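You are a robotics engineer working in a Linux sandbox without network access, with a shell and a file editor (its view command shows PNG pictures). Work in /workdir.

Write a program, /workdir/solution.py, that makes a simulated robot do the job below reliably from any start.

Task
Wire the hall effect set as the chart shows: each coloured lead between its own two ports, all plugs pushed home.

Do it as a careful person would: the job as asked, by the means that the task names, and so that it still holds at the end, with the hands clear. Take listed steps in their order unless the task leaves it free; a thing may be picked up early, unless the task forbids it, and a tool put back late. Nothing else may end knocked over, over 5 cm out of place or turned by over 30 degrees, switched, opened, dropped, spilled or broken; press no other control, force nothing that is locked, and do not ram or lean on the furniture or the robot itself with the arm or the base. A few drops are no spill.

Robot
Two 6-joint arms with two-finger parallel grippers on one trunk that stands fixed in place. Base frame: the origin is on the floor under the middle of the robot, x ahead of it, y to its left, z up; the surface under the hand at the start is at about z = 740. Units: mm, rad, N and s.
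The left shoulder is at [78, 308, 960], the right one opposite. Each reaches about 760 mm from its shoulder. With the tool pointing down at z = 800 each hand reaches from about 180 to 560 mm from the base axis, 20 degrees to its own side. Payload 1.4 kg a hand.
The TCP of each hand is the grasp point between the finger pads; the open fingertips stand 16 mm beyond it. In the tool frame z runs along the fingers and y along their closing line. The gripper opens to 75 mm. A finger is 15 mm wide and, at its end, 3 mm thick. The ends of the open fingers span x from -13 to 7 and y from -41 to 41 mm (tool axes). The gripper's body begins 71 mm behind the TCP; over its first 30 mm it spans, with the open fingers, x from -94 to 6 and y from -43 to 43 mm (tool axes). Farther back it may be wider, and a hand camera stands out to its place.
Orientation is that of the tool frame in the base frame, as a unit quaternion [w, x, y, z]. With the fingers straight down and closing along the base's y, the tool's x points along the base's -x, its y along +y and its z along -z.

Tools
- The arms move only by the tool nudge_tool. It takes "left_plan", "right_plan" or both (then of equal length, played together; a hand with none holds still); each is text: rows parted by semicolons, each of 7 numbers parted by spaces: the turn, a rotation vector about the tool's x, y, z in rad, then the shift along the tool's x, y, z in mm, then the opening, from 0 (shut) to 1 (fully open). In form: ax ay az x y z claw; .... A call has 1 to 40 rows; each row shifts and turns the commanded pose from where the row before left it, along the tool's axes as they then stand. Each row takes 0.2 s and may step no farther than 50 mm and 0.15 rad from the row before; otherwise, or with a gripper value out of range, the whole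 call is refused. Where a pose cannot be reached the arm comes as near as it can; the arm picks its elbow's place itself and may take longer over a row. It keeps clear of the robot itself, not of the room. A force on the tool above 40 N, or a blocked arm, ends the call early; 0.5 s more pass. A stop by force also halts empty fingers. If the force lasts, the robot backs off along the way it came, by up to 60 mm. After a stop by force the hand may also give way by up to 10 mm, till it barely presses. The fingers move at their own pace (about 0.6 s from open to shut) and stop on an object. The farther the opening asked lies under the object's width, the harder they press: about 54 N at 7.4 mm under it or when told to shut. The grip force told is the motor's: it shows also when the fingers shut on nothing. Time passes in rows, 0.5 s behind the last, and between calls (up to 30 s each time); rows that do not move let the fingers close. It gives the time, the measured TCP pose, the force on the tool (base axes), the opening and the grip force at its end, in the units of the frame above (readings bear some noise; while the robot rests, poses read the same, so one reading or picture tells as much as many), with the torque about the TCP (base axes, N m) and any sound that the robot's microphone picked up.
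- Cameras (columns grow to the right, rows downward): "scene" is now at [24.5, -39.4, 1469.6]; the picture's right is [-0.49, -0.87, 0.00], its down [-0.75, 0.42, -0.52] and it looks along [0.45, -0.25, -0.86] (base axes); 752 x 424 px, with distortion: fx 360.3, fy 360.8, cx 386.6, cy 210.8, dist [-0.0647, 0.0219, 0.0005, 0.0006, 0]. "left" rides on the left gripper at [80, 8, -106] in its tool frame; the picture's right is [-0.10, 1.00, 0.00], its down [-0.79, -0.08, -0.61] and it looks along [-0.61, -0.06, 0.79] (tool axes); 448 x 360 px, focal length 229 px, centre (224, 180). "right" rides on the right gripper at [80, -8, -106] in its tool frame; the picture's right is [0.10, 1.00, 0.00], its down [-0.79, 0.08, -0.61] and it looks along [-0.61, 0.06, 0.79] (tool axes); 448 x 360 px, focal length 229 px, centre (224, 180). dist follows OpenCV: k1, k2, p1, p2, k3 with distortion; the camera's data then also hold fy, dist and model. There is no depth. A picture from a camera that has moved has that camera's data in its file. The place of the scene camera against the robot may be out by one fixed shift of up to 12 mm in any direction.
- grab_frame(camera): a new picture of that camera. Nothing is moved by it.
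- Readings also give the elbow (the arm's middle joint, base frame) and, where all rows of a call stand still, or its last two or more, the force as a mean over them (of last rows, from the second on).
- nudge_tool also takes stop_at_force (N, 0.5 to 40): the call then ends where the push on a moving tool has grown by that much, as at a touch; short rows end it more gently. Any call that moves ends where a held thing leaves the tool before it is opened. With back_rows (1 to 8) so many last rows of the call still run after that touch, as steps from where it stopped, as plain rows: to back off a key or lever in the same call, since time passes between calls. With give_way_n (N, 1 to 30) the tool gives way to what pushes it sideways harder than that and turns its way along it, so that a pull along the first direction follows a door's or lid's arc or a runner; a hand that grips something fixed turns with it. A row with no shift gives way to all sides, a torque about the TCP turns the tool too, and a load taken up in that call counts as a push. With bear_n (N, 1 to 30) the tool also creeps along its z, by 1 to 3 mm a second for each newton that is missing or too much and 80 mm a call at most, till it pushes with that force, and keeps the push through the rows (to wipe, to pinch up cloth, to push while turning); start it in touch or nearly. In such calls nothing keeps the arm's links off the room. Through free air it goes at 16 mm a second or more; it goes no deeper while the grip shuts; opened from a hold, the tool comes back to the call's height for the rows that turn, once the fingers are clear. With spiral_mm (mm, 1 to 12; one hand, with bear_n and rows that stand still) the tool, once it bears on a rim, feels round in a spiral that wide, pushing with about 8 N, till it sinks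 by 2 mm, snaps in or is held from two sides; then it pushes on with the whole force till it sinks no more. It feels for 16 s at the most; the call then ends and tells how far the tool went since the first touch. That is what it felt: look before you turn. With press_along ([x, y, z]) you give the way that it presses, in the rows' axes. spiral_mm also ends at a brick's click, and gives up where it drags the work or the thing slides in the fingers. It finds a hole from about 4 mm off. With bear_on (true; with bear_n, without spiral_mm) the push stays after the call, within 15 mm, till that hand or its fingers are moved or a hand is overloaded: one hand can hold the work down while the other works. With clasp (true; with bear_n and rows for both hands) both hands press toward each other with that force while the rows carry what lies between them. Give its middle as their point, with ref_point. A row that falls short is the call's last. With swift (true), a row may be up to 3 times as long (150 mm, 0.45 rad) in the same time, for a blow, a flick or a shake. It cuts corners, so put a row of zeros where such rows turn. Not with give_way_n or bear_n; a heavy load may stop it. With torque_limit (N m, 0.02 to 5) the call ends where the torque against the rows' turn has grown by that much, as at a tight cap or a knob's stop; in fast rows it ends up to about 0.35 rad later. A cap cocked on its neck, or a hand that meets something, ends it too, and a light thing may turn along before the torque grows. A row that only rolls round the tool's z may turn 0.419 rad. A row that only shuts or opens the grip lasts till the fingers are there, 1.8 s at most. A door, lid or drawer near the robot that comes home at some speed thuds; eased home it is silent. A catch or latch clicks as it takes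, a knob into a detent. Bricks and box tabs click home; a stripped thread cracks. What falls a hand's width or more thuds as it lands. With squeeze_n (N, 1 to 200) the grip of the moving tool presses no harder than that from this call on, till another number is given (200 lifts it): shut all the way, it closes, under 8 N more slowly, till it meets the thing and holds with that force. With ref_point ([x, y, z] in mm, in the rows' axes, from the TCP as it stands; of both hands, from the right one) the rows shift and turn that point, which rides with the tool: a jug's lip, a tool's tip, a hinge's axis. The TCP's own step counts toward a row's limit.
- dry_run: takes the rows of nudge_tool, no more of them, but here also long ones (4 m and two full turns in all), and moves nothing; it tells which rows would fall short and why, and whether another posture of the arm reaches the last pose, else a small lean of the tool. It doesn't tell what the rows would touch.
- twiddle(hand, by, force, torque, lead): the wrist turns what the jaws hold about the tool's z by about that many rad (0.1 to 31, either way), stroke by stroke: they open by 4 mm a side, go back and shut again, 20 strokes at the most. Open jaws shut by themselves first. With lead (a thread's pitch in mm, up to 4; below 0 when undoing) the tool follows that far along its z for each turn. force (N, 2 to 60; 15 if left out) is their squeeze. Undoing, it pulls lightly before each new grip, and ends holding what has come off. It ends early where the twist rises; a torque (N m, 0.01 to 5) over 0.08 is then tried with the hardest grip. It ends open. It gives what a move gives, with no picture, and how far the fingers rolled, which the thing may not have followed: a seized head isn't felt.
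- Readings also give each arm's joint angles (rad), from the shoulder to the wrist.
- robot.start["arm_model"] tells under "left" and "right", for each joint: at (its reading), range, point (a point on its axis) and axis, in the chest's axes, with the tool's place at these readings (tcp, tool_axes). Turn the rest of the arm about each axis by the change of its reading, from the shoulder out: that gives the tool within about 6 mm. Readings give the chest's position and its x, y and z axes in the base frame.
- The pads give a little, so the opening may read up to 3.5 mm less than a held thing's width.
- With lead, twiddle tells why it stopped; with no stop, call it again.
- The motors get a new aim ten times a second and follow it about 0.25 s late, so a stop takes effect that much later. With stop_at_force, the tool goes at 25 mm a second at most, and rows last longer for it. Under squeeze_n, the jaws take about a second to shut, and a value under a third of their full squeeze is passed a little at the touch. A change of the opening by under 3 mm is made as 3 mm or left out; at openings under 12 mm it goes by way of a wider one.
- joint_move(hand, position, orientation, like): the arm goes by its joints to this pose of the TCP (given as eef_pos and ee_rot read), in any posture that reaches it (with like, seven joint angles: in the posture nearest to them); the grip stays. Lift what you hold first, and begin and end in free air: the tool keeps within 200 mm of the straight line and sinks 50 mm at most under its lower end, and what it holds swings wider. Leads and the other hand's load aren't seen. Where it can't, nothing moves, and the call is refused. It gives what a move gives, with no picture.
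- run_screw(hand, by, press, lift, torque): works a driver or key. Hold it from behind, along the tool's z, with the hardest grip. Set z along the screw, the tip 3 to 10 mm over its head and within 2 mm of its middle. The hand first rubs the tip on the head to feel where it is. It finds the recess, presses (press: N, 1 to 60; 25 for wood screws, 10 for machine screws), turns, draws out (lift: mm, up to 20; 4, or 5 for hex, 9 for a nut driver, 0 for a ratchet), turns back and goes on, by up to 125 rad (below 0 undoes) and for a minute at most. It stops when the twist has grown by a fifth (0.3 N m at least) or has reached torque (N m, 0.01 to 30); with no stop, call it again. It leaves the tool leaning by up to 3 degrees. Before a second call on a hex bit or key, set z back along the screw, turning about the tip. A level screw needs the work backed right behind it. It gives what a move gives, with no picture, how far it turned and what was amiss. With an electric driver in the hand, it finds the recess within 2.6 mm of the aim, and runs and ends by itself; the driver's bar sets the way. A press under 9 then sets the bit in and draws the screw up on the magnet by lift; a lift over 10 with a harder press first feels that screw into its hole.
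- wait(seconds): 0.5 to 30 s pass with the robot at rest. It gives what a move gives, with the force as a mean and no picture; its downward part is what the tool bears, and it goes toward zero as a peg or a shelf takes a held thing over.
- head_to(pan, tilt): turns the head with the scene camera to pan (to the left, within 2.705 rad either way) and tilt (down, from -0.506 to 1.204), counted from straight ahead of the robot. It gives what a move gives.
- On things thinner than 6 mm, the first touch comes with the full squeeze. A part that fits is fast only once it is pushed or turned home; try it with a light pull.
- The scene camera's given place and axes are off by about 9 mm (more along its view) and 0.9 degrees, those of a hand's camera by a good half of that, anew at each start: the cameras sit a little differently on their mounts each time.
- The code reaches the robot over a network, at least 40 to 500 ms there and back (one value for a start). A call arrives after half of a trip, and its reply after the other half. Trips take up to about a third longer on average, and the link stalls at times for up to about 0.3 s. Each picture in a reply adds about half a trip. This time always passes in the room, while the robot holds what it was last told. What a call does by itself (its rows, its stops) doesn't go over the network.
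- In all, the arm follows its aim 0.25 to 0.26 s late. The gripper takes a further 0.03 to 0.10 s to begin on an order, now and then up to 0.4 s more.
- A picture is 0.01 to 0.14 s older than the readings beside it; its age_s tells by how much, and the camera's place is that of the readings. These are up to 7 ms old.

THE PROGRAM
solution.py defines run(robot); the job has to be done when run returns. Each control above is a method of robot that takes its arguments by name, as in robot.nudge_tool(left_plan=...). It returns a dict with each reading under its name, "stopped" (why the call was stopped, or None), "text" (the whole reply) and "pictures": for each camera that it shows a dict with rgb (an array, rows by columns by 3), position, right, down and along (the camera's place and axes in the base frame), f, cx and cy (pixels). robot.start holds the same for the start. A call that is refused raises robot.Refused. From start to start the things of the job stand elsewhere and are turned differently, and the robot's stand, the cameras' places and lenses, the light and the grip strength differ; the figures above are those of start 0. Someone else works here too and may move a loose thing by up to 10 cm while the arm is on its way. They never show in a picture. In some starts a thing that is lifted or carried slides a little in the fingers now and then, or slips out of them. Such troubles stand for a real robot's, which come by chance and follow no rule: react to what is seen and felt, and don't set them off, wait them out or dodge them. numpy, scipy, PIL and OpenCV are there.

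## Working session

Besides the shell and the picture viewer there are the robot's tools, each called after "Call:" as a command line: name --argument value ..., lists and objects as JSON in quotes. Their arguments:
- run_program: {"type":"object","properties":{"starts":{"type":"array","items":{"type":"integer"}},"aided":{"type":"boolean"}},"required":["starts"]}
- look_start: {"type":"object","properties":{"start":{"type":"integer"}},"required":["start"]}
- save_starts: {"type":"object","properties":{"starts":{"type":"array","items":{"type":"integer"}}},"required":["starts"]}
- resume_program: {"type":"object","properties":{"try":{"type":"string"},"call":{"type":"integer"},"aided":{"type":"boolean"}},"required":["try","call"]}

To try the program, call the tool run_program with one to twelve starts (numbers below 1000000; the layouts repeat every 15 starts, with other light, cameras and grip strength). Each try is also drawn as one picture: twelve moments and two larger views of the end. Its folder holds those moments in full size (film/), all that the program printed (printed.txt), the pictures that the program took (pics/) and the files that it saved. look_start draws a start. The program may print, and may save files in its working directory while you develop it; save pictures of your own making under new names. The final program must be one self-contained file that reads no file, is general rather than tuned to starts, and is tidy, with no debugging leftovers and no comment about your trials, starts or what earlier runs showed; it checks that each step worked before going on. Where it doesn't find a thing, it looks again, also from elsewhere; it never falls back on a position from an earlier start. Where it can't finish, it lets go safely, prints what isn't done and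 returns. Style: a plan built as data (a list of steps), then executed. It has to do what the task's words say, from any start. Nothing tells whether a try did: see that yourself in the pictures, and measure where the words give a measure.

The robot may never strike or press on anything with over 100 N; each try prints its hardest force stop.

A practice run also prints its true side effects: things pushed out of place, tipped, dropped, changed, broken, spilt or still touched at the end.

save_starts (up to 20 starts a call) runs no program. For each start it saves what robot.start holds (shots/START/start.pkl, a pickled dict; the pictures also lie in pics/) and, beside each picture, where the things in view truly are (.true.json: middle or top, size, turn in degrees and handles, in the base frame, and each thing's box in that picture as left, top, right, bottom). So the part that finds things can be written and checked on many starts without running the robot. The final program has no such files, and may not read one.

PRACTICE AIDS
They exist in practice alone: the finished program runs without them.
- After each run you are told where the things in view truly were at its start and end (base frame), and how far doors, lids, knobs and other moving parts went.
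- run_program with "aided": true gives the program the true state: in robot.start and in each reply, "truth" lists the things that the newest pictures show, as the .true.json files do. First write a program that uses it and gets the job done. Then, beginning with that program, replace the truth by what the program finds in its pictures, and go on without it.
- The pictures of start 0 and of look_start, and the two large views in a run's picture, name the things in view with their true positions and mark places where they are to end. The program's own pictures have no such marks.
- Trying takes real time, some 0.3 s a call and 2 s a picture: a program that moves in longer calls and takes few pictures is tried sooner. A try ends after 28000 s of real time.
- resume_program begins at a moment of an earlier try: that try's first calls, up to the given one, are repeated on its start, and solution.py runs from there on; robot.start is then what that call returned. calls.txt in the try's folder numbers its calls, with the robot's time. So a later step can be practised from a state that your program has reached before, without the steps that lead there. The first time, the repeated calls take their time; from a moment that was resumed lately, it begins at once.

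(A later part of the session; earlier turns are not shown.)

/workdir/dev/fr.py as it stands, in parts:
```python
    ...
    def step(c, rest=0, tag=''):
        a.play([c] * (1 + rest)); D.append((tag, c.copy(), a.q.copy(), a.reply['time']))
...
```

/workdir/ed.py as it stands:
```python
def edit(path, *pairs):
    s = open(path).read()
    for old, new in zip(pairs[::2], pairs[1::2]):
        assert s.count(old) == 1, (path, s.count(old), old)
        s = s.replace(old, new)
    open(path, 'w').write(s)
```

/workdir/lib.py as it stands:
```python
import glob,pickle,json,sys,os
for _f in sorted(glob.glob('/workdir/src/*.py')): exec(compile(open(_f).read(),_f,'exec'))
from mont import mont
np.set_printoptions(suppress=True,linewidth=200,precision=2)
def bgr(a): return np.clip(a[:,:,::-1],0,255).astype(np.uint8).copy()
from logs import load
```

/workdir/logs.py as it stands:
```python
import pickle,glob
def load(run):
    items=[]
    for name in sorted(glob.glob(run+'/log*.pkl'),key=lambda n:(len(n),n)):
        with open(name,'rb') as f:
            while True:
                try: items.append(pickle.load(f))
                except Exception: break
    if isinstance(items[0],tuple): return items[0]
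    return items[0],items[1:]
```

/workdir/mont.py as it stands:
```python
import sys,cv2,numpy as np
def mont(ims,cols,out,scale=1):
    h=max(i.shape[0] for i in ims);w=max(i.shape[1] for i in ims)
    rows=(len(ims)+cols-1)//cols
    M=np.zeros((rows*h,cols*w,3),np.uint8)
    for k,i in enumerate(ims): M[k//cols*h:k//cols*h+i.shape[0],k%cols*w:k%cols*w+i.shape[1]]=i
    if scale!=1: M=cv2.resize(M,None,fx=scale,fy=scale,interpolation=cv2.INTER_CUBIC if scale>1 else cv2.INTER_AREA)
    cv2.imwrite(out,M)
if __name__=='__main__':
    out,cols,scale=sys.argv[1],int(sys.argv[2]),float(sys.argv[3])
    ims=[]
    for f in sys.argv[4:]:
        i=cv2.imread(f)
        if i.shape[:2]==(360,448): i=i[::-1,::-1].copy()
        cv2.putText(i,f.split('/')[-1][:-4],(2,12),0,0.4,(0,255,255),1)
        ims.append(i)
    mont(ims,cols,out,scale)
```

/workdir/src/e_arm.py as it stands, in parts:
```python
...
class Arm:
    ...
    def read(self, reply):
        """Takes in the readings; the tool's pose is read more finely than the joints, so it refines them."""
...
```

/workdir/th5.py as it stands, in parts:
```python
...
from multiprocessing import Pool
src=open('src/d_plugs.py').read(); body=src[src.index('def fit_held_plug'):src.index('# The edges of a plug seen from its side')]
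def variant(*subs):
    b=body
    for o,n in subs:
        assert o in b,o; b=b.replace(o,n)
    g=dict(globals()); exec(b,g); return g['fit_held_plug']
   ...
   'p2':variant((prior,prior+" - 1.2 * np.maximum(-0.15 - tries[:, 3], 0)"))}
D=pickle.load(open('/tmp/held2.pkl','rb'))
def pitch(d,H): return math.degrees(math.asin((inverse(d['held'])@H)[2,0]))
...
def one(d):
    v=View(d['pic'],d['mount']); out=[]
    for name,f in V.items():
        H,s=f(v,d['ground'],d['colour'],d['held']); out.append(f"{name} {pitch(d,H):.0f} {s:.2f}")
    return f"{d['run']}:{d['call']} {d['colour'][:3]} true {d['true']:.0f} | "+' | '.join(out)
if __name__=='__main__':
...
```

```bash
cd /workdir; python3 - <<'E'
import re
s=open('th5.py').read()
a=s.index("   'near'"); b=s.index("D=pickle")
s=s[:a]+'''   'lim21':variant(("np.arange(-0.45, 0.37, 0.03)","np.arange(-0.21, 0.37, 0.03)")),
   'p3':variant((prior,prior+" - 0.3 * np.maximum(-0.22 - tries[:, 3], 0)")),
   'p4':variant((prior,prior+" - 0.04 * (tries[:, 3] < -0.25)"))}
'''+s[b:]
s=s.replace("    return f\"{d['run']}","    if len({o.split()[1] for o in out})==1: return ''\n    return f\"{d['run']}")
open('th5.py','w').write(s)
E
python3 th5.py | grep .
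```

```text
023_35:182 whi true -6 | old -21 0.58 | lim21 -6 0.58 | p3 -21 0.58 | p4 -21 0.58
023_38:376 whi true 8 | old -0 0.52 | lim21 0 0.52 | p3 -0 0.52 | p4 -0 0.52
025_49:560 yel true -25 | old -25 0.37 | lim21 -2 0.26 | p3 -2 0.26 | p4 -25 0.37
025_50:180 whi true -28 | old -26 0.53 | lim21 -1 0.35 | p3 -25 0.52 | p4 -26 0.53
028_63:130 bla true 1 | old -19 0.52 | lim21 -3 0.49 | p3 -18 0.52 | p4 -3 0.49
030_72:67 bla true -1 | old -16 0.36 | lim21 -1 0.30 | p3 -1 0.30 | p4 -1 0.30
056_175:197 whi true -0 | old -21 0.59 | lim21 -1 0.49 | p3 -1 0.49 | p4 -1 0.49
056_175:216 whi true -0 | old -20 0.59 | lim21 -2 0.48 | p3 -2 0.48 | p4 -2 0.48
056_175:237 whi true -0 | old -18 0.57 | lim21 -2 0.47 | p3 -16 0.55 | p4 -2 0.47
056_175:258 whi true 26 | old -0 0.55 | lim21 0 0.55 | p3 -0 0.55 | p4 -0 0.55
056_175:304 whi true 0 | old -20 0.57 | lim21 -15 0.54 | p3 -14 0.53 | p4 -14 0.53
056_175:323 whi true -0 | old -18 0.59 | lim21 -0 0.48 | p3 -0 0.48 | p4 -0 0.48
056_175:337 whi true 0 | old -18 0.60 | lim21 -2 0.50 | p3 -2 0.50 | p4 -2 0.50
```

```bash
cd /workdir; python3 - <<'E'
from ed import edit
edit('src/d_plugs.py',"np.arange(-0.45, 0.37, 0.03)","np.arange(-0.21, 0.37, 0.03)")
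E
sed -n '/^class Arm/,$p' src/e_arm.py
```

```text
class Arm:
    """One arm, steered in the bench frame, with its errors and its friction made up for joint by joint."""

    def __init__(self, robot, side):
        self.robot, self.side, self.outward = robot, side, 1 if side == "left" else -1
        self.chain = Chain(robot.start["arm_model"][side], np.round(robot.start["chest position"]))
        self.sounds, self.stop, self.sockets, self.other = [], "", {}, None
        self.read(robot.start)
        self.command, self.opening = self.q.copy(), FULL_OPENING
        self.lag = {1: FRICTION_LAG.copy(), -1: -FRICTION_LAG}
        at_work = pose([430, self.outward * 170, 800], hand_rotation(0, 0.5))
        out_of_view = pose([230, self.outward * 480, 980], hand_rotation(self.outward * 0.6, 0))
        self.middle = self.chain.solve(at_work, [0.3, 0.4, 1.9, 0.4, 1.6, 0])
        self.parked = self.chain.solve(out_of_view, self.middle)
        camera = inverse(self.chain.forward(self.q)) @ camera_pose(robot.start["pictures"][side])
        self.calibration = Calibration(self.chain, camera, self.middle)

    # where the arm is

    def read(self, reply):
        """Takes in the readings; the tool's pose is read more finely than the joints, so it refines them."""
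        self.reply = reply
        self.sounds += [line for line in reply["text"].splitlines() if line.startswith("heard")]
        q = np.array(reply[self.side + "_joint angles"])[JOINTS]
        tool, jacobian = self.chain.jacobian(q)
        read = pose(reply[self.side + "_eef_pos"], from_quaternion(reply[self.side + "_ee_rot"]))
        weights = np.array([10, 10, 10, 1000, 1000, 1000.0])
        rows = np.vstack([jacobian * weights[:, None], np.eye(6) * 1200])
        self.q = q + np.linalg.lstsq(rows, np.r_[difference(read, tool) * weights, np.zeros(6)], rcond=None)[0]
        self.width = reply[self.side + "_grip_width"]

    @property
    def taken_up(self):
        """To which side each joint's play is taken up."""
        return np.clip((self.command - self.q) / FRICTION_LAG * 2, -1, 1)

    @property
    def joints(self):
        return self.calibration.joints(self.calibration.errors, self.q, self.taken_up)

    @property
    def tool(self):
        return self.calibration.tool(self.calibration.errors, self.q, self.taken_up)

    @property
    def mount(self):
        return self.calibration.mount(self.calibration.errors)

    @property
    def bench(self):
        return self.calibration.bench_pose(self.calibration.errors)

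    def solve(self, tool, near=None):
        return self.chain.solve(self.bench @ tool, self.middle if near is None else near)

    # commands

    def rows(self, commands, longest=1.0):
        """Rows of nudge_tool that lead the commanded pose through these joint angles."""
        rows, last = [], self.chain.forward(self.command)
        for command in commands:
            start, goal = last, self.chain.forward(command)
            step = difference(goal, start) / longest
            count = max(1, math.ceil(max(np.linalg.norm(step[:3]) / 48, np.linalg.norm(step[3:]) / 0.145)))
            for k in range(1, count + 1):
                following = between(start, goal, k / count)
                local = inverse(last) @ following
                numbers = [*turn_vector(local[:3, :3]), *local[:3, 3], self.opening / FULL_OPENING]
                rows.append(" ".join(f"{n:.6f}" for n in numbers))
                last = following
        return rows

    def play(self, commands):
        """Runs the commands; where the robot cuts them short, takes up its command anew and raises Trouble."""
        commands = [np.clip(c, self.chain.low + 0.005, self.chain.high - 0.005) for c in commands]
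        rows, before = self.rows(commands), self.q
        for first in range(0, len(rows), 40):
            self.read(self.robot.nudge_tool(**{self.side + "_plan": ";".join(rows[first:first + 40])}))
            lines = self.reply["text"].splitlines()
            self.stop = self.reply["stopped"] or next((line for line in lines if "out of reach" in line), "")
            if self.stop:
                self.hold_here()
                raise Trouble(f"{self.side} arm: {self.stop}")
        self.command = commands[-1]
        self.calibration.travel(np.linalg.norm(self.q - before))

    def has_heard(self, word):
        return any(word in sound for sound in self.sounds)

    def was_stopped_by(self, *causes):
        """Whether the robot named one of these causes when it cut the last move short."""
        return any(cause in self.stop for cause in causes)

    def hold_here(self):
        """Makes the pose where the arm is its commanded pose; the robot does the same to the other arm."""
        tool = self.chain.forward(self.q)
        self.command = self.q.copy()
        try:
            self.read(self.robot.joint_move(hand=self.side, position=[float(v) for v in tool[:3, 3]],
                                            orientation=to_quaternion(tool[:3, :3]),
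                                            like=self.reply[self.side + "_joint angles"]))
        except self.robot.Refused as refusal:
            print(f"{self.side} arm: {refusal}")
        self.other.read(self.reply)
        self.other.command = self.other.q.copy()

    def lead(self, path):
        """Commands that make the joints follow a path, each ahead of it by its lag, and the way each goes last."""
        commands, command, expected, ways = [], self.command.copy(), self.joints, np.zeros(6, int)
        for joints in path:
            moving = np.abs(joints - expected) > JOINT_TOLERANCE
            ways = np.where(moving, np.sign(joints - expected), ways)
            command = np.where(moving, self.command_for(joints, ways), command)
            expected = np.where(moving, joints, expected)
            commands.append(command)
        return commands, ways

    def command_for(self, joints, ways):
        return self.calibration.reading(joints, ways) + np.where(ways > 0, self.lag[1], self.lag[-1]) * np.abs(ways)

    def follow(self, path, rest=1):
        """Follows a path of joint angles; at rest, it goes again if it is astray, or else learns the lags anew."""
        before = self.q
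        commands, ways = self.lead(path)
        self.play(commands + commands[-1:] * rest)
        off = difference(self.chain.forward(self.joints), self.chain.forward(path[-1]))[:3]
        if rest and np.linalg.norm(off) > ASTRAY:
            self.hold_here()
            self.play(self.lead(self.timed([self.joints, path[-1]], 100.0))[0])
        elif rest:
            second_half = path[-1] - path[len(path) // 2]
            for way in (1, -1):
                seen = way * np.clip(way * (self.command - self.q), 0.3 * FRICTION_LAG, 2 * FRICTION_LAG)
                moved = (ways == way) & (way * (self.q - before) > 0.004) & (way * second_half >= 0)
                self.lag[way] = np.where(moved, 0.4 * self.lag[way] + 0.6 * seen, self.lag[way])

    def route(self, waypoints, start=None):
        """Joint angles along straight lines through waypoints (poses or joint angles); None if one is out of reach."""
        path = [self.joints if start is None else start]
        for waypoint in waypoints:
            first, last = path[-1], waypoint if waypoint.ndim == 1 else self.solve(waypoint)
            if last is None:
                return None
            ends = self.chain.forward(first), self.chain.forward(last)
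            count = math.ceil(np.linalg.norm(difference(*ends)[:3]) / 70)
            for share in np.arange(1, count) / max(count, 1):
                plain = first + (last - first) * share
                on_line = pose(between(*ends, share)[:3, 3], self.chain.forward(plain)[:3, :3])
                straight = self.chain.solve(on_line, plain)
                path.append(plain if straight is None or np.abs(straight - plain).max() > 0.6 else straight)
            path.append(last)

    def timed(self, path, speed):
        """A path cut into rows, eased in and out; speed is the top speed in mm a second."""
        tools = [self.chain.forward(joints) for joints in path]
        steps = [difference(b, a) for a, b in zip(tools, tools[1:])]
        lengths = np.r_[0, np.cumsum([max(np.linalg.norm(s[:3]), 330 * np.linalg.norm(s[3:]), 1e-6) for s in steps])]
        count = math.ceil(lengths[-1] / (speed * 0.2)) + 2
        pace = np.minimum(np.minimum(np.arange(1, count + 1) / 2, np.arange(count, 0, -1) / 3), 1)
        along = np.cumsum(pace) / pace.sum() * lengths[-1]
        return np.stack([np.interp(along, lengths, angles) for angles in np.transpose(path)], axis=1)

    def move(self, *waypoints, speed=220.0, rest=1):
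        path = self.route(waypoints)
        if path is None:
            raise Trouble(f"{self.side} arm cannot reach {np.round(waypoints[-1][:3, 3])}")
        self.follow(self.timed(path, speed), rest)

    def can_move(self, *waypoints):
        """Whether the waypoints are in reach, with the arm clear of the robot itself."""
        path = self.route(waypoints)
        if path is None:
            return False
        stride = math.ceil(len(path) / 30)
        rows = self.rows([self.calibration.reading(joints, 0) for joints in [*path[1::stride], path[-1]]], 20)
        return "fall short" not in self.robot.dry_run(**{self.side + "_plan": ";".join(rows)})["text"]

    def press(self, tools, way, force, point):
        """Goes through poses against a contact at a point of the tool, pushing with force N along way."""
        way, joints, ways, commands = self.bench[:3, :3] @ way, self.joints, self.taken_up, []
        for tool in tools:
            last, joints = joints, self.solve(tool, joints)
            if joints is None:
                raise Trouble(f"{self.side} arm is at the end of its reach")
            frame, jacobian = self.chain.jacobian(joints)
            motion = np.linalg.solve(jacobian, np.r_[way, 0, 0, 0]) + (joints - last if commands else 0)
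            ways = np.where(np.abs(motion) > 2e-4, np.sign(motion), ways)
            load = jacobian.T @ np.r_[way, np.cross(frame[:3, :3] @ point, way)] * force / STIFFNESS
            commands.append(self.command_for(joints, ways) + load)
        self.play(commands * 2 if len(commands) == 1 else commands)

    def relax(self):
        """Eases off any push."""
        self.play([self.command + (self.q - self.command) * share for share in (0.4, 0.75, 1.0)])

    def grip(self, opening):
        """Works the fingers; a jolt as they meet something halts them, so then they are told again."""
        self.opening = opening
        try:
            self.play([self.command] * 2)
        except Trouble:
            self.play([self.command] * 2)

    def learn_table(self, q, taken_up):
        """Refines the calibration by readings at which the fingertips stood on the table."""
        calibration = self.calibration
        calibration.learn(lambda errors: apply(calibration.tool(errors, q, taken_up), BETWEEN_TIPS)[2:] / 1.2, 3.0)

    # looking

    def look(self, open_ports, empty=True):
        """A picture of the hand's camera in the bench frame and where the hand hides it; refines the calibration."""
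        view = View(self.robot.grab_frame(camera=self.side)["pictures"][self.side], self.mount)
        if empty:
            self.learn_fingertips(view)
        hidden = hand_mask(view.moved(self.mount), self.width)
        self.sockets = self.learn_sockets(view, hidden, open_ports)
        return view.moved(self.camera(self.calibration.errors)), hidden

    def camera(self, errors):
        return self.calibration.tool(errors, self.q, self.taken_up) @ self.calibration.mount(errors)

    def learn_fingertips(self, view):
        """Refines the camera's pose on the tool by the fingertips in its picture."""
        def expected(errors, points):
            return view.moved(self.calibration.mount(errors)).project(points)

        spread = self.calibration.spread(lambda errors: expected(errors, FINGER_TIP)).max()
        tips = find_fingertips(view, self.width, int(min(4 + 3 * spread, 22)))
        points, pixels = np.array([on_finger(FINGER_TIP, self.width, way) for way in tips]), list(tips.values())
        if tips:
            self.calibration.learn(lambda errors: (expected(errors, points) - pixels).ravel() / 0.7)

    def learn_sockets(self, view, hidden, open_ports):
        """Refines the calibration by the open sockets in a picture; gives the pixels of those that it has used."""
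        calibration = self.calibration
        view = view.moved(self.camera(calibration.errors))
        ahead = view.frame[:3, 3] * [0, 1, 0] + UP * PORT_HEIGHT
        doubt = 0.015 + 3.5 * calibration.spread(lambda errors: unit(apply(inverse(self.camera(errors)), ahead))).max()
        steps = int(calibration.spread(lambda errors: self.camera(errors)[:1, 3])[0] / 7)
        sockets = max((find_sockets(view.moved(shifted(view.frame, AHEAD * 17 * step)), hidden, open_ports, doubt)
                       for step in sorted(range(-steps, steps + 1), key=abs)), key=len)
        ports, pixels = list(sockets), list(sockets.values())

        def misfit(errors):
            return (view.moved(self.camera(errors)).project(PORTS[ports]) - pixels).ravel() / 0.6

        if doubt < 0.12:
            enough = len(ports) >= (1 if doubt < 0.06 else 2)
        else:
            enough = len(ports) >= 4 and len(set(ON_STAGE[ports])) == 2
        return sockets if enough and calibration.learn(misfit) else {}
```

```bash
cd /workdir; cat > an32.py <<'E'
# force stops: where they happen, with the calls around them
from lib import *
for run in sorted(sum([glob.glob('runs/%s_*'%r) for r in sys.argv[1:]],[])):
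    st,LOG=load(run); C=[l for l in LOG if l['kind'] in('call','step')]; step=None
    for k,l in enumerate(C):
        if l['kind']=='step': step=l; continue
        r=l['reply']
        if 'passed its limit' in (r.get('stopped') or ''):
            side='left' if 'left hand' in r['stopped'] else 'right'; p=[c for c in C[:k] if c['kind']=='call'][-1]['reply']
            rows=l['kw'][side+'_plan'].split(';'); closing=all(abs(float(x))<1e-6 for row in rows for x in row.split()[:6])
            print(run[5:],l['call'],step['name'],step['arg'][:44],'CLOSE' if closing else 'move',len(rows),'F',np.round(p[side+'_force']),np.round(r[side+'_force']),'w',p[side+'_grip_width'],r[side+'_grip_width'],'dz',round(r[side+'_eef_pos'][2]-p[side+'_eef_pos'][2],1))
E
python3 an32.py 055 056
```

```text
055_start164 182 pick right yellow plug at -104, -146, turned 7 ti CLOSE 2 F [-1.  1.  8.] [-0.  0. -0.] w 23.5 9.4 dz 1.0
055_start165 213 pick right yellow plug at -121, -128, turned 21 t move 4 F [1. 0. 2.] [ 0. -0.  2.] w 9.9 9.4 dz 1.7
055_start165 218 set_down right yellow plug at -118, -128, turned 21 t move 2 F [ 0. -1.  4.] [-3. -2.  4.] w 9.4 9.6 dz -0.4
055_start165 245 pick right yellow plug at -124, -33, turned 21 ti CLOSE 2 F [-0.  1.  9.] [0. 0. 2.] w 24.7 9.6 dz 1.4
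055_start168 303 insert 3 move 14 F [-4. -3. -0.] [1. 2. 3.] w 9.5 9.5 dz 1.2
055_start168 404 pick left blue plug at -232, 274, turned 23 tilt  CLOSE 2 F [-1. -2. 11.] [ 0. -0.  2.] w 23.6 9.9 dz 0.8
055_start169 135 pick right yellow plug at -168, -233, turned -29  CLOSE 2 F [-3. -0. 16.] [ 1. -1. -0.] w 23.5 9.5 dz 0.6
055_start169 219 pick right blue plug at -110, 73, turned 36 tilt  CLOSE 2 F [-0.  1.  7.] [0. 1. 1.] w 23.5 9.2 dz 0.9
055_start169 247 pick left red plug at -103, 246, turned -2 tilt 0 CLOSE 2 F [-1.  1. 10.] [-2.  1.  2.] w 23.5 9.5 dz -0.1
055_start169 305 pick right green plug at -83, -299, turned -3 til CLOSE 2 F [1. 2. 8.] [0. 0. 1.] w 23.2 9.5 dz 0.9
056_start172 476 insert 0 move 15 F [ 3. -1. -2.] [ 2. -3.  3.] w 9.9 9.9 dz 1.2
056_start174 166 pick right green plug at -131, -281, turned 11 ti CLOSE 2 F [ 1. -1.  9.] [-0. -0.  0.] w 25.5 9.5 dz 1.2
056_start174 346 pick right yellow plug at -148, -60, turned -6 ti CLOSE 2 F [ 0. -0.  9.] [-2. -1.  2.] w 25.5 9.9 dz 1.0
056_start176 296 insert 0 move 14 F [-2.  1. -0.] [ 2. -1.  3.] w 9.4 9.4 dz 1.1
056_start177 223 pick right yellow plug at -138, -251, turned -14  CLOSE 2 F [ 1. -1.  8.] [-0. -0. -0.] w 25.5 9.4 dz 0.2
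056_start177 313 insert 3 move 14 F [-0. -0. -0.] [-4. -3. -0.] w 9.3 9.6 dz 0.2
056_start177 351 pick right white plug at -145, -344, turned -24 t CLOSE 2 F [-1. -0.  9.] [ 0. -0.  2.] w 25.6 9.4 dz 0.5
056_start178 217 pick right yellow plug at -95, -170, turned -3 ti CLOSE 2 F [-1.  1.  7.] [-0. -1.  0.] w 23.2 9.4 dz 0.6
056_start180 123 pick right black plug at -52, -72, turned 0 tilt  CLOSE 2 F [ 1. -1.  8.] [-0. -0.  0.] w 25.4 9.4 dz 2.1
056_start183 238 pick right green plug at -110, -312, turned 2 til CLOSE 2 F [0. 1. 9.] [-0. -1. -1.] w 25.5 9.4 dz 0.5
```

```bash
cd /workdir; cat src/*.py > solution.py; python3 -m py_compile solution.py && echo ok; awk 'length>120' solution.py | wc -l; rm -rf keep/src_057; cp -r src keep/src_057; cp solution.py keep/final_057.py; python3 - <<'E'
import ast,re,collections
s=open('solution.py').read(); t=ast.parse(s)
names=[]
for n in ast.walk(t):
    if isinstance(n,(ast.FunctionDef,ast.ClassDef)): names.append(n.name)
    if isinstance(n,(ast.Import,ast.ImportFrom)): names+= [a.asname or a.name for a in n.names]
for n in t.body:
    if isinstance(n,ast.Assign):
        names+=[x.id for tt in n.targets for x in ast.walk(tt) if isinstance(x,ast.Name)]
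print('unused',[n for n in set(names) if len(re.findall(r'\b'+n+r'\b',s))<2])
print([l for l in s.splitlines() if re.search(r'truth|open\(|pickle|start \d|trial|debug|TODO',l)])
E
head -60 solution.py
```

```text
ok
0
unused ['__repr__']
[]
"""Wires the hall effect set: each coloured lead between the two ports that the chart shows for it.

The scene camera finds the boxes, the chart and the loose plugs. Each arm calibrates itself on the sockets with its
own camera. The leads are taken in an order that traps none under the cords of the others, and a far or tangled one is
first lifted clear. Each plug is then taken from the table, brought to its port, felt into the hole and pushed until
it snaps in. In the end the hands' cameras check that all plugs are home. Units are mm, rad and N.
"""

import collections
import contextlib
import copy
import itertools
import math

import cv2
import numpy as np
from scipy import ndimage
from scipy.optimize import least_squares

# ---------------------------------------------------------------- geometry


def turn(vector):
    """Rotation matrix of a rotation vector."""
    return cv2.Rodrigues(np.asarray(vector, float))[0]


def turn_vector(matrix):
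    """Rotation vector of a rotation matrix (turns below half a circle)."""
    skew = np.array([matrix[2, 1] - matrix[1, 2], matrix[0, 2] - matrix[2, 0], matrix[1, 0] - matrix[0, 1]]) / 2
    size = np.linalg.norm(skew)
    return skew * (math.atan2(size, (np.trace(matrix) - 1) / 2) / size if size > 1e-12 else 1.0)


def pose(position, rotation=None):
    result = np.eye(4)
    result[:3, 3] = position
    if rotation is not None:
        result[:3, :3] = rotation
    return result


def inverse(frame):
    return pose(-frame[:3, :3].T @ frame[:3, 3], frame[:3, :3].T)


def apply(frame, points):
    return np.asarray(points, float) @ frame[:3, :3].T + frame[:3, 3]


def shifted(frame, shift):
    return pose(frame[:3, 3] + shift, frame[:3, :3])


def small_pose(six):
    return pose(six[:3], turn(six[3:]))


def difference(to, start):
    """Shift and turn, in base axes, that lead from one pose to another."""
```

Call:
run_program --starts '[184,185,186,187,188,189,190,191,192,193,194,195]'

```text
start 184: the program ran to its end; ended at 879 s after 550 calls; force stops 0; side effects: none; picture: runs/057_start184/film.png
truly, at the start (base frame, mm): blue lead middle [286.0, 178.0, 743.0]; blue plug middle [386.0, 239.0, 745.0], turned -79.0 degrees; blue plug middle [413.0, 157.0, 745.0], turned -83.0 degrees; red lead middle [288.0, 158.0, 743.0]; red plug middle [407.0, 188.0, 745.0], turned -96.0 degrees; red plug middle [397.0, 104.0, 745.0], turned -97.0 degrees; white lead middle [302.0, -41.0, 743.0]; white plug middle [379.0, 54.0, 745.0], turned -59.0 degrees; white plug middle [422.0, -20.0, 745.0], turned -59.0 degrees; black lead middle [303.0, -154.0, 743.0]; black plug middle [411.0, -97.0, 745.0], turned -83.0 degrees; black plug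 middle [422.0, -182.0, 745.0], turned -84.0 degrees; yellow lead middle [254.0, -212.0, 744.0]; yellow plug middle [376.0, -225.0, 745.0], turned -115.0 degrees; yellow plug middle [338.0, -301.0, 745.0], turned -117.0 degrees; green lead middle [310.0, -406.0, 743.0]
truly, at the end (base frame, mm): blue lead middle [416.0, -231.0, 766.0]; blue plug middle [493.0, -128.0, 776.0], turned -90.0 degrees; blue plug middle [493.0, -305.0, 776.0], turned 89.0 degrees; red lead middle [386.0, 99.0, 757.0]; red plug middle [493.0, 185.0, 776.0], turned -90.0 degrees; red plug middle [493.0, 7.0, 776.0], turned -90.0 degrees; white lead middle [386.0, -261.0, 761.0]; white plug middle [493.0, -350.0, 776.0], turned 90.0 degrees; white plug middle [493.0, -173.0, 776.0], turned 90.0 degrees; black lead middle [410.0, 57.0, 761.0]; black plug middle [493.0, 140.0, 776.0], turned 90.0 degrees; black plug middle [493.0, -83.0, 776.0], turned -90.0 degrees; yellow lead middle [393.0, -149.0, 758.0]; yellow plug middle [493.0, -38.0, 776.0], turned -90.0 degrees; yellow plug middle [493.0, -260.0, 776.0], turned -90.0 degrees; green lead middle [421.0, 144.0, 768.0]
green lead: the fingers closed to 2.2 mm on the green plug at -98, 165, turned 45
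green lead: the hand is held back by 29 mm
green lead: the green plug at -89, 195, turned 34 is not there

start 185: the program ran to its end; ended at 782 s after 478 calls; force stops 0; side effects: none; picture: runs/057_start185/film.png
truly, at the start (base frame, mm): blue lead middle [289.0, 232.0, 743.0]; blue plug middle [400.0, 283.0, 745.0], turned -86.0 degrees; blue plug middle [406.0, 198.0, 745.0], turned -86.0 degrees; red lead middle [384.0, 87.0, 743.0]; red plug middle [494.0, 139.0, 745.0], turned -85.0 degrees; red plug middle [501.0, 54.0, 745.0], turned -85.0 degrees; white lead middle [329.0, -9.0, 743.0]; white plug middle [447.0, 21.0, 745.0], turned -96.0 degrees; white plug middle [438.0, -63.0, 745.0], turned -96.0 degrees; black lead middle [368.0, -184.0, 743.0]; black plug middle [487.0, -153.0, 745.0], turned -96.0 degrees; black plug middle [478.0, -239.0, 745.0], turned -96.0 degrees; yellow lead middle [283.0, -214.0, 743.0]; yellow plug middle [404.0, -196.0, 745.0], turned -102.0 degrees; yellow plug middle [386.0, -279.0, 745.0], turned -102.0 degrees; green lead middle [331.0, -481.0, 743.0]
truly, at the end (base frame, mm): blue lead middle [502.0, -293.0, 765.0]; blue plug middle [543.0, -178.0, 776.0], turned -90.0 degrees; blue plug middle [543.0, -355.0, 776.0], turned -90.0 degrees; red lead middle [437.0, 47.0, 756.0]; red plug middle [543.0, 135.0, 776.0], turned -90.0 degrees; red plug middle [543.0, -43.0, 776.0], turned -90.0 degrees; white lead middle [438.0, -317.0, 761.0]; white plug middle [543.0, -400.0, 776.0], turned 90.0 degrees; white plug middle [543.0, -223.0, 776.0], turned -90.0 degrees; black lead middle [467.0, -19.0, 765.0]; black plug middle [543.0, -133.0, 776.0], turned -90.0 degrees; black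 plug middle [543.0, 90.0, 776.0], turned -90.0 degrees; yellow lead middle [442.0, -196.0, 760.0]; yellow plug middle [543.0, -88.0, 776.0], turned -90.0 degrees; yellow plug middle [543.0, -310.0, 776.0], turned -90.0 degrees; green lead middle [436.0, 90.0, 758.0]

start 186: the program ran to its end; ended at 883 s after 503 calls; force stops 0; side effects: none; picture: runs/057_start186/film.png
truly, at the start (base frame, mm): blue lead middle [305.0, 314.0, 741.0]; blue plug middle [425.0, 287.0, 745.0], turned -124.0 degrees; blue plug middle [379.0, 218.0, 745.0], turned -120.0 degrees; red lead middle [329.0, 182.0, 743.0]; red plug middle [451.0, 176.0, 745.0], turned -112.0 degrees; red plug middle [417.0, 98.0, 745.0], turned -113.0 degrees; white lead middle [322.0, 11.0, 743.0]; white plug middle [441.0, 38.0, 745.0], turned -97.0 degrees; white plug middle [430.0, -46.0, 745.0], turned -97.0 degrees; black lead middle [316.0, -164.0, 743.0]; black plug middle [432.0, -124.0, 745.0], turned -91.0 degrees; black plug middle [430.0, -209.0, 745.0], turned -91.0 degrees; yellow lead middle [273.0, -330.0, 743.0]; yellow plug middle [390.0, -293.0, 745.0], turned -93.0 degrees; yellow plug middle [386.0, -378.0, 745.0], turned -93.0 degrees; green lead middle [363.0, -535.0, 743.0]
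truly, at the end (base frame, mm): blue lead middle [411.0, -279.0, 764.0]; blue plug middle [493.0, -355.0, 776.0], turned -90.0 degrees; blue plug middle [493.0, -178.0, 776.0], turned -90.0 degrees; red lead middle [387.0, 49.0, 755.0]; red plug middle [493.0, 135.0, 776.0], turned -90.0 degrees; red plug middle [493.0, -43.0, 776.0], turned -90.0 degrees; white lead middle [386.0, -312.0, 758.0]; white plug middle [493.0, -223.0, 776.0], turned -90.0 degrees; white plug middle [493.0, -400.0, 776.0], turned -90.0 degrees; black lead middle [394.0, -26.0, 758.0]; black plug middle [493.0, 90.0, 776.0], turned -90.0 degrees; black plug middle [493.0, -133.0, 776.0], turned -90.0 degrees; yellow lead middle [393.0, -199.0, 757.0]; yellow plug middle [493.0, -88.0, 776.0], turned -90.0 degrees; yellow plug middle [493.0, -310.0, 776.0], turned -90.0 degrees; green lead middle [406.0, 100.0, 767.0]
black lead: the black plug at -76, -11, turned -13 cannot be taken as it lies
black lead: the black plug at -76, -11, turned -13 cannot be taken as it lies
blue lead: the blue plug at -86, 184, turned 43 lies too close to another cord
blue lead: the blue cord at -141, 126, turned 50 lies too close to another cord
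blue lead: the blue plug at -86, 184, turned 45 lies too close to another cord

start 187: the program ran to its end; ended at 1096 s after 621 calls; force stops 1, the hardest at 40 N; side effects: none; picture: runs/057_start187/film.png
truly, at the start (base frame, mm): blue lead middle [279.0, 204.0, 742.0]; blue plug middle [399.0, 251.0, 745.0], turned -81.0 degrees; blue plug middle [388.0, 168.0, 745.0], turned -89.0 degrees; red lead middle [281.0, 96.0, 743.0]; red plug middle [398.0, 115.0, 745.0], turned -101.0 degrees; red plug middle [389.0, 35.0, 745.0], turned -101.0 degrees; white lead middle [327.0, -113.0, 743.0]; white plug middle [400.0, -14.0, 745.0], turned -58.0 degrees; white plug middle [446.0, -88.0, 745.0], turned -57.0 degrees; black lead middle [316.0, -195.0, 743.0]; black plug middle [430.0, -159.0, 745.0], turned -94.0 degrees; black plug middle [430.0, -235.0, 745.0], turned -90.0 degrees; yellow lead middle [387.0, -378.0, 743.0]; yellow plug middle [461.0, -281.0, 745.0], turned -58.0 degrees; yellow plug middle [507.0, -353.0, 745.0], turned -58.0 degrees; green lead middle [382.0, -553.0, 743.0]
truly, at the end (base frame, mm): blue lead middle [436.0, -277.0, 769.0]; blue plug middle [543.0, -178.0, 776.0], turned -90.0 degrees; blue plug middle [543.0, -355.0, 776.0], turned -90.0 degrees; red lead middle [436.0, 49.0, 757.0]; red plug middle [543.0, 135.0, 776.0], turned -90.0 degrees; red plug middle [543.0, -43.0, 776.0], turned -90.0 degrees; white lead middle [442.0, -321.0, 768.0]; white plug middle [543.0, -400.0, 776.0], turned 90.0 degrees; white plug middle [543.0, -223.0, 776.0], turned -90.0 degrees; black lead middle [443.0, -21.0, 760.0]; black plug middle [543.0, -133.0, 776.0], turned 90.0 degrees; black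 plug middle [543.0, 90.0, 776.0], turned 90.0 degrees; yellow lead middle [443.0, -200.0, 758.0]; yellow plug middle [543.0, -88.0, 776.0], turned -90.0 degrees; yellow plug middle [543.0, -310.0, 776.0], turned -90.0 degrees; green lead middle [442.0, 105.0, 767.0]
white lead: the white plug at -147, -39, turned 2 is not there
white lead: the white plug at -132, -135, turned -14 lies too close to another cord
blue lead: the blue plug at -159, -45, turned 81 lies too close to another cord
blue lead: the blue cord at -167, -106, turned 85 lies too close to another cord
green lead: the green plug at -183, 202, turned 91 lies too close to another cord
green lead: the green cord at -180, 141, turned 100 lies too close to another cord
green lead: the green cord at -164, 73, turned 96 lies too close to another cord
green lead: the fingers closed to 0.0 mm on the green cord at -168, 93, turned 103
green lead: the hand is held back by 15 mm
green lead: the fingers found no plug in port GUARD

start 188: the program ran to its end; ended at 39 s after 30 calls; force stops 0; side effects: none; picture: runs/057_start188/film.png
truly, at the start (base frame, mm): blue lead middle [336.0, 244.0, 744.0]; blue plug middle [427.0, 331.0, 745.0], turned -65.0 degrees; blue plug middle [455.0, 248.0, 746.0], turned -64.0 degrees; red lead middle [386.0, 180.0, 743.0]; red plug middle [508.0, 211.0, 745.0], turned -94.0 degrees; red plug middle [492.0, 128.0, 745.0], turned -95.0 degrees; white lead middle [354.0, 108.0, 743.0]; white plug middle [471.0, 74.0, 745.0], turned -125.0 degrees; white plug middle [422.0, 6.0, 745.0], turned -126.0 degrees; black lead middle [379.0, -113.0, 743.0]; black plug middle [492.0, -65.0, 745.0], turned -87.0 degrees; black plug middle [496.0,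 -150.0, 745.0], turned -87.0 degrees; yellow lead middle [261.0, -199.0, 743.0]; yellow plug middle [372.0, -146.0, 746.0], turned -86.0 degrees; yellow plug middle [378.0, -235.0, 745.0], turned -86.0 degrees; green lead middle [319.0, -302.0, 743.0]
truly, at the end (base frame, mm): blue lead middle [336.0, 244.0, 744.0]; blue plug middle [427.0, 331.0, 745.0], turned -65.0 degrees; blue plug middle [455.0, 248.0, 746.0], turned -64.0 degrees; red lead middle [386.0, 180.0, 743.0]; red plug middle [508.0, 211.0, 745.0], turned -94.0 degrees; red plug middle [492.0, 128.0, 745.0], turned -95.0 degrees; white lead middle [354.0, 108.0, 743.0]; white plug middle [471.0, 74.0, 745.0], turned -125.0 degrees; white plug middle [422.0, 6.0, 745.0], turned -126.0 degrees; black lead middle [379.0, -113.0, 743.0]; black plug middle [492.0, -65.0, 745.0], turned -87.0 degrees; black plug middle [496.0, -150.0, 745.0], turned -87.0 degrees; yellow lead middle [261.0, -199.0, 743.0]; yellow plug middle [372.0, -146.0, 746.0], turned -86.0 degrees; yellow plug middle [378.0, -235.0, 745.0], turned -86.0 degrees; green lead middle [319.0, -302.0, 743.0]
Could not calibrate the left arm: Trouble("the left hand's camera does not find the sockets")
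Could not calibrate the left arm: Trouble("the left hand's camera does not find the sockets")
Not done: the red lead is not plugged into port OUT+.
Not done: the red lead is not plugged into port 1.
Not done: the yellow lead is not plugged into port 2.
Not done: the yellow lead is not plugged into port HI.
Not done: the green lead is not plugged into port GUARD.
Not done: the green lead is not plugged into port SHIELD.
Not done: the blue lead is not plugged into port 4.
Not done: the blue lead is not plugged into port LO.
Not done: the white lead is not plugged into port PROBE.
Not done: the white lead is not plugged into port FIELD.
Not done: the black lead is not plugged into port OUT-.
Not done: the black lead is not plugged into port 3.

start 189: the program ran to its end; ended at 847 s after 450 calls; force stops 0; side effects: none; picture: runs/057_start189/film.png
truly, at the start (base frame, mm): blue lead middle [322.0, 158.0, 743.0]; blue plug middle [443.0, 170.0, 745.0], turned -105.0 degrees; blue plug middle [422.0, 88.0, 745.0], turned -105.0 degrees; red lead middle [327.0, 26.0, 743.0]; red plug middle [445.0, 35.0, 745.0], turned -106.0 degrees; red plug middle [427.0, -51.0, 745.0], turned -108.0 degrees; white lead middle [374.0, -60.0, 743.0]; white plug middle [483.0, -8.0, 745.0], turned -90.0 degrees; white plug middle [492.0, -93.0, 745.0], turned -86.0 degrees; black lead middle [307.0, -151.0, 743.0]; black plug middle [428.0, -139.0, 745.0], turned -105.0 degrees; black plug middle [406.0, -222.0, 745.0], turned -105.0 degrees; yellow lead middle [259.0, -248.0, 743.0]; yellow plug middle [362.0, -181.0, 746.0], turned -77.0 degrees; yellow plug middle [380.0, -264.0, 745.0], turned -77.0 degrees; green lead middle [308.0, -372.0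, 743.0]
truly, at the end (base frame, mm): blue lead middle [438.0, -275.0, 762.0]; blue plug middle [543.0, -355.0, 776.0], turned 90.0 degrees; blue plug middle [543.0, -178.0, 776.0], turned -90.0 degrees; red lead middle [437.0, 47.0, 755.0]; red plug middle [543.0, 135.0, 776.0], turned -90.0 degrees; red plug middle [543.0, -43.0, 776.0], turned -90.0 degrees; white lead middle [438.0, -318.0, 765.0]; white plug middle [543.0, -400.0, 776.0], turned 90.0 degrees; white plug middle [543.0, -223.0, 776.0], turned -90.0 degrees; black lead middle [444.0, -18.0, 758.0]; black plug middle [543.0, 90.0, 776.0], turned -90.0 degrees; black plug middle [543.0, -132.0, 776.0], turned -91.0 degrees; yellow lead middle [441.0, -198.0, 770.0]; yellow plug middle [543.0, -88.0, 776.0], turned -90.0 degrees; yellow plug middle [543.0, -310.0, 776.0], turned -90.0 degrees; green lead middle [475.0, 89.0, 764.0]
black lead: the black plug at -178, 59, turned -53 is not there

start 190: the program ran to its end; ended at 1012 s after 557 calls; force stops 1, the hardest at 40 N; side effects: none; picture: runs/057_start190/film.png
truly, at the start (base frame, mm): blue lead middle [351.0, 282.0, 743.0]; blue plug middle [472.0, 290.0, 745.0], turned -106.0 degrees; blue plug middle [448.0, 209.0, 745.0], turned -106.0 degrees; red lead middle [325.0, 125.0, 743.0]; red plug middle [438.0, 172.0, 745.0], turned -88.0 degrees; red plug middle [441.0, 87.0, 745.0], turned -88.0 degrees; white lead middle [250.0, -80.0, 743.0]; white plug middle [372.0, -83.0, 745.0], turned -113.0 degrees; white plug middle [340.0, -163.0, 745.0], turned -112.0 degrees; black lead middle [332.0, -53.0, 743.0]; black plug middle [447.0, -12.0, 745.0], turned -91.0 degrees; black plug middle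 [445.0, -97.0, 745.0], turned -90.0 degrees; yellow lead middle [276.0, -269.0, 743.0]; yellow plug middle [396.0, -292.0, 745.0], turned -121.0 degrees; yellow plug middle [351.0, -364.0, 745.0], turned -121.0 degrees; green lead middle [319.0, -498.0, 743.0]
truly, at the end (base frame, mm): blue lead middle [408.0, -274.0, 762.0]; blue plug middle [493.0, -355.0, 776.0], turned -90.0 degrees; blue plug middle [493.0, -178.0, 776.0], turned -91.0 degrees; red lead middle [386.0, 47.0, 757.0]; red plug middle [493.0, 135.0, 776.0], turned -90.0 degrees; red plug middle [493.0, -43.0, 776.0], turned -90.0 degrees; white lead middle [386.0, -309.0, 758.0]; white plug middle [493.0, -223.0, 776.0], turned -90.0 degrees; white plug middle [493.0, -400.0, 776.0], turned -90.0 degrees; black lead middle [393.0, -19.0, 757.0]; black plug middle [493.0, 90.0, 776.0], turned -90.0 degrees; black plug middle [493.0, -133.0, 776.0], turned -90.0 degrees; yellow lead middle [394.0, -199.0, 756.0]; yellow plug middle [493.0, -88.0, 776.0], turned -90.0 degrees; yellow plug middle [493.0, -310.0, 776.0], turned -90.0 degrees; green lead middle [391.0, 106.0, 761.0]
black lead: the black plug at -146, 45, turned -43 is not there
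green lead: the green plug at -113, 245, turned 42 lies too close to another cord
green lead: the green plug at -111, 247, turned 42 lies too close to another cord
green lead: the green plug at -145, 214, turned 18 lies too close to another cord
green lead: the fingers closed to 0.0 mm on the green cord at -195, 169, turned -34
green lead: the green plug at -127, 183, turned 113 is not there
green lead: the green cord at -102, 126, turned 163 cannot be taken as it lies

start 191: the program ran to its end; ended at 837 s after 506 calls; force stops 1, the hardest at 40 N; side effects: none; picture: runs/057_start191/film.png
truly, at the start (base frame, mm): blue lead middle [261.0, 218.0, 742.0]; blue plug middle [379.0, 248.0, 745.0], turned -96.0 degrees; blue plug middle [370.0, 164.0, 745.0], turned -96.0 degrees; red lead middle [378.0, 43.0, 743.0]; red plug middle [500.0, 43.0, 745.0], turned -110.0 degrees; red plug middle [470.0, -37.0, 745.0], turned -110.0 degrees; white lead middle [387.0, -146.0, 743.0]; white plug middle [494.0, -87.0, 745.0], turned -81.0 degrees; white plug middle [507.0, -171.0, 745.0], turned -81.0 degrees; black lead middle [311.0, -117.0, 744.0]; black plug middle [431.0, -140.0, 746.0], turned -122.0 degrees; black plug middle [387.0, -213.0, 746.0], turned -121.0 degrees; yellow lead middle [369.0, -258.0, 745.0]; yellow plug middle [486.0, -233.0, 745.0], turned -98.0 degrees; yellow plug middle [475.0, -317.0, 745.0], turned -98.0 degrees; green lead middle [252.0, -354.0, 742.0]
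truly, at the end (base frame, mm): blue lead middle [436.0, -269.0, 758.0]; blue plug middle [543.0, -177.0, 776.0], turned -91.0 degrees; blue plug middle [543.0, -355.0, 776.0], turned -90.0 degrees; red lead middle [436.0, 47.0, 757.0]; red plug middle [543.0, 135.0, 776.0], turned -90.0 degrees; red plug middle [543.0, -43.0, 776.0], turned -90.0 degrees; white lead middle [436.0, -312.0, 757.0]; white plug middle [543.0, -223.0, 776.0], turned -90.0 degrees; white plug middle [543.0, -400.0, 776.0], turned -90.0 degrees; black lead middle [443.0, -22.0, 759.0]; black plug middle [543.0, 90.0, 776.0], turned -90.0 degrees; black plug middle [543.0, -133.0, 776.0], turned -90.0 degrees; yellow lead middle [444.0, -197.0, 758.0]; yellow plug middle [543.0, -88.0, 776.0], turned -90.0 degrees; yellow plug middle [543.0, -310.0, 776.0], turned -90.0 degrees; green lead middle [442.0, 99.0, 770.0]
black lead: the black plug at -74, -42, turned -41 is not there
blue lead: the plug did not go into port 4 as it was held

start 192: the program ran to its end; ended at 818 s after 524 calls; force stops 0; side effects: none; picture: runs/057_start192/film.png
truly, at the start (base frame, mm): blue lead middle [327.0, 316.0, 743.0]; blue plug middle [442.0, 357.0, 745.0], turned -91.0 degrees; blue plug middle [441.0, 272.0, 745.0], turned -91.0 degrees; red lead middle [332.0, 159.0, 743.0]; red plug middle [427.0, 236.0, 745.0], turned -71.0 degrees; red plug middle [454.0, 156.0, 745.0], turned -71.0 degrees; white lead middle [300.0, -59.0, 743.0]; white plug middle [401.0, 10.0, 745.0], turned -76.0 degrees; white plug middle [422.0, -73.0, 745.0], turned -76.0 degrees; black lead middle [379.0, -73.0, 743.0]; black plug middle [492.0, -30.0, 745.0], turned -88.0 degrees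; black plug middle [495.0, -114.0, 745.0], turned -91.0 degrees; yellow lead middle [329.0, -188.0, 743.0]; yellow plug middle [450.0, -179.0, 745.0], turned -106.0 degrees; yellow plug middle [427.0, -261.0, 745.0], turned -106.0 degrees; green lead middle [254.0, -276.0, 742.0]
truly, at the end (base frame, mm): blue lead middle [457.0, -170.0, 763.0]; blue plug middle [543.0, -255.0, 776.0], turned -90.0 degrees; blue plug middle [543.0, -78.0, 776.0], turned -90.0 degrees; red lead middle [436.0, 147.0, 757.0]; red plug middle [543.0, 235.0, 776.0], turned -90.0 degrees; red plug middle [543.0, 57.0, 776.0], turned -90.0 degrees; white lead middle [436.0, -212.0, 757.0]; white plug middle [543.0, -123.0, 776.0], turned -90.0 degrees; white plug middle [543.0, -300.0, 776.0], turned -90.0 degrees; black lead middle [443.0, 76.0, 758.0]; black plug middle [543.0, 190.0, 776.0], turned -90.0 degrees; black plug middle [543.0, -32.0, 776.0], turned -90.0 degrees; yellow lead middle [443.0, -100.0, 757.0]; yellow plug middle [543.0, 12.0, 776.0], turned -90.0 degrees; yellow plug middle [543.0, -210.0, 776.0], turned -90.0 degrees; green lead middle [437.0, 190.0, 770.0]
yellow lead: the hand is held back by 14 mm
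yellow lead: the fingers found no plug in port 2

start 193: the program ran to its end; ended at 725 s after 455 calls; force stops 2, the hardest at 40 N; side effects: none; picture: runs/057_start193/film.png
truly, at the start (base frame, mm): blue lead middle [273.0, 139.0, 742.0]; blue plug middle [345.0, 238.0, 745.0], turned -56.0 degrees; blue plug middle [392.0, 168.0, 745.0], turned -56.0 degrees; red lead middle [379.0, 57.0, 743.0]; red plug middle [471.0, 120.0, 745.0], turned -83.0 degrees; red plug middle [511.0, 38.0, 745.0], turned -79.0 degrees; white lead middle [392.0, 41.0, 743.0]; white plug middle [521.0, 67.0, 745.0], turned -92.0 degrees; white plug middle [490.0, -7.0, 745.0], turned -95.0 degrees; black lead middle [369.0, -70.0, 743.0]; black plug middle [489.0, -93.0, 745.0], turned -121.0 degrees; black plug middle [445.0, -166.0, 745.0], turned -121.0 degrees; yellow lead middle [369.0, -357.0, 743.0]; yellow plug middle [466.0, -284.0, 745.0], turned -68.0 degrees; yellow plug middle [492.0, -364.0, 745.0], turned -76.0 degrees; green lead middle [344.0, -470.0, 743.0]
truly, at the end (base frame, mm): blue lead middle [438.0, -272.0, 766.0]; blue plug middle [543.0, -355.0, 776.0], turned 90.0 degrees; blue plug middle [543.0, -178.0, 776.0], turned -90.0 degrees; red lead middle [436.0, 46.0, 757.0]; red plug middle [543.0, 135.0, 776.0], turned -90.0 degrees; red plug middle [543.0, -43.0, 776.0], turned -90.0 degrees; white lead middle [436.0, -312.0, 757.0]; white plug middle [543.0, -223.0, 776.0], turned -90.0 degrees; white plug middle [543.0, -400.0, 776.0], turned -90.0 degrees; black lead middle [443.0, -21.0, 759.0]; black plug middle [543.0, 90.0, 776.0], turned -90.0 degrees; black plug middle [543.0, -133.0, 776.0], turned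 -90.0 degrees; yellow lead middle [443.0, -199.0, 758.0]; yellow plug middle [543.0, -88.0, 776.0], turned -90.0 degrees; yellow plug middle [543.0, -310.0, 776.0], turned -90.0 degrees; green lead middle [438.0, 97.0, 766.0]
white lead: the plug stands in port PROBE short of home

start 194: the program ran to its end; ended at 868 s after 478 calls; force stops 0; side effects: none; picture: runs/057_start194/film.png
truly, at the start (base frame, mm): blue lead middle [259.0, 91.0, 742.0]; blue plug middle [338.0, 184.0, 745.0], turned -61.0 degrees; blue plug middle [380.0, 110.0, 745.0], turned -61.0 degrees; red lead middle [293.0, -35.0, 744.0]; red plug middle [392.0, 35.0, 745.0], turned -75.0 degrees; red plug middle [415.0, -47.0, 745.0], turned -76.0 degrees; white lead middle [351.0, -49.0, 743.0]; white plug middle [468.0, -10.0, 745.0], turned -92.0 degrees; white plug middle [463.0, -95.0, 745.0], turned -92.0 degrees; black lead middle [388.0, -243.0, 743.0]; black plug middle [509.0, -223.0, 745.0], turned -101.0 degrees; black plug middle [492.0, -307.0, 745.0], turned -100.0 degrees; yellow lead middle [308.0, -212.0, 743.0]; yellow plug middle [427.0, -180.0, 745.0], turned -94.0 degrees; yellow plug middle [418.0, -264.0, 745.0], turned -99.0 degrees; green lead middle [249.0, -418.0, 742.0]
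truly, at the end (base frame, mm): blue lead middle [436.0, -266.0, 757.0]; blue plug middle [543.0, -178.0, 776.0], turned -90.0 degrees; blue plug middle [543.0, -355.0, 776.0], turned -90.0 degrees; red lead middle [436.0, 46.0, 757.0]; red plug middle [543.0, 135.0, 776.0], turned -90.0 degrees; red plug middle [543.0, -43.0, 776.0], turned -90.0 degrees; white lead middle [436.0, -312.0, 759.0]; white plug middle [543.0, -223.0, 776.0], turned -90.0 degrees; white plug middle [543.0, -400.0, 776.0], turned -90.0 degrees; black lead middle [442.0, -21.0, 758.0]; black plug middle [543.0, 90.0, 776.0], turned -90.0 degrees; black plug middle [543.0, -133.0, 776.0], turned -90.0 degrees; yellow lead middle [443.0, -199.0, 758.0]; yellow plug middle [543.0, -88.0, 776.0], turned -90.0 degrees; yellow plug middle [543.0, -310.0, 776.0], turned -90.0 degrees; green lead middle [436.0, 90.0, 758.0]

start 195: the program ran to its end; ended at 779 s after 476 calls; force stops 1, the hardest at 40 N; side effects: none; picture: runs/057_start195/film.png
truly, at the start (base frame, mm): blue lead middle [335.0, 130.0, 743.0]; blue plug middle [448.0, 176.0, 745.0], turned -88.0 degrees; blue plug middle [450.0, 91.0, 745.0], turned -88.0 degrees; red lead middle [342.0, 29.0, 743.0]; red plug middle [463.0, 48.0, 745.0], turned -101.0 degrees; red plug middle [446.0, -35.0, 745.0], turned -101.0 degrees; white lead middle [318.0, -25.0, 743.0]; white plug middle [436.0, 4.0, 745.0], turned -97.0 degrees; white plug middle [426.0, -81.0, 745.0], turned -97.0 degrees; black lead middle [395.0, -143.0, 743.0]; black plug middle [510.0, -101.0, 745.0], turned -91.0 degrees; black plug middle [509.0, -186.0, 745.0], turned -91.0 degrees; yellow lead middle [289.0, -243.0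, 743.0]; yellow plug middle [408.0, -271.0, 745.0], turned -124.0 degrees; yellow plug middle [361.0, -342.0, 746.0], turned -123.0 degrees; green lead middle [376.0, -367.0, 743.0]
truly, at the end (base frame, mm): blue lead middle [436.0, -264.0, 765.0]; blue plug middle [543.0, -178.0, 776.0], turned -90.0 degrees; blue plug middle [543.0, -355.0, 776.0], turned 90.0 degrees; red lead middle [436.0, 48.0, 757.0]; red plug middle [543.0, 135.0, 776.0], turned -90.0 degrees; red plug middle [543.0, -43.0, 776.0], turned -90.0 degrees; white lead middle [434.0, -310.0, 770.0]; white plug middle [543.0, -400.0, 776.0], turned 90.0 degrees; white plug middle [543.0, -223.0, 776.0], turned 90.0 degrees; black lead middle [442.0, -21.0, 759.0]; black plug middle [543.0, 90.0, 776.0], turned -90.0 degrees; black plug middle [543.0, -133.0, 776.0], turned -90.0 degrees; yellow lead middle [443.0, -199.0, 758.0]; yellow plug middle [543.0, -88.0, 776.0], turned -90.0 degrees; yellow plug middle [543.0, -310.0, 776.0], turned -90.0 degrees; green lead middle [436.0, 89.0, 758.0]
```

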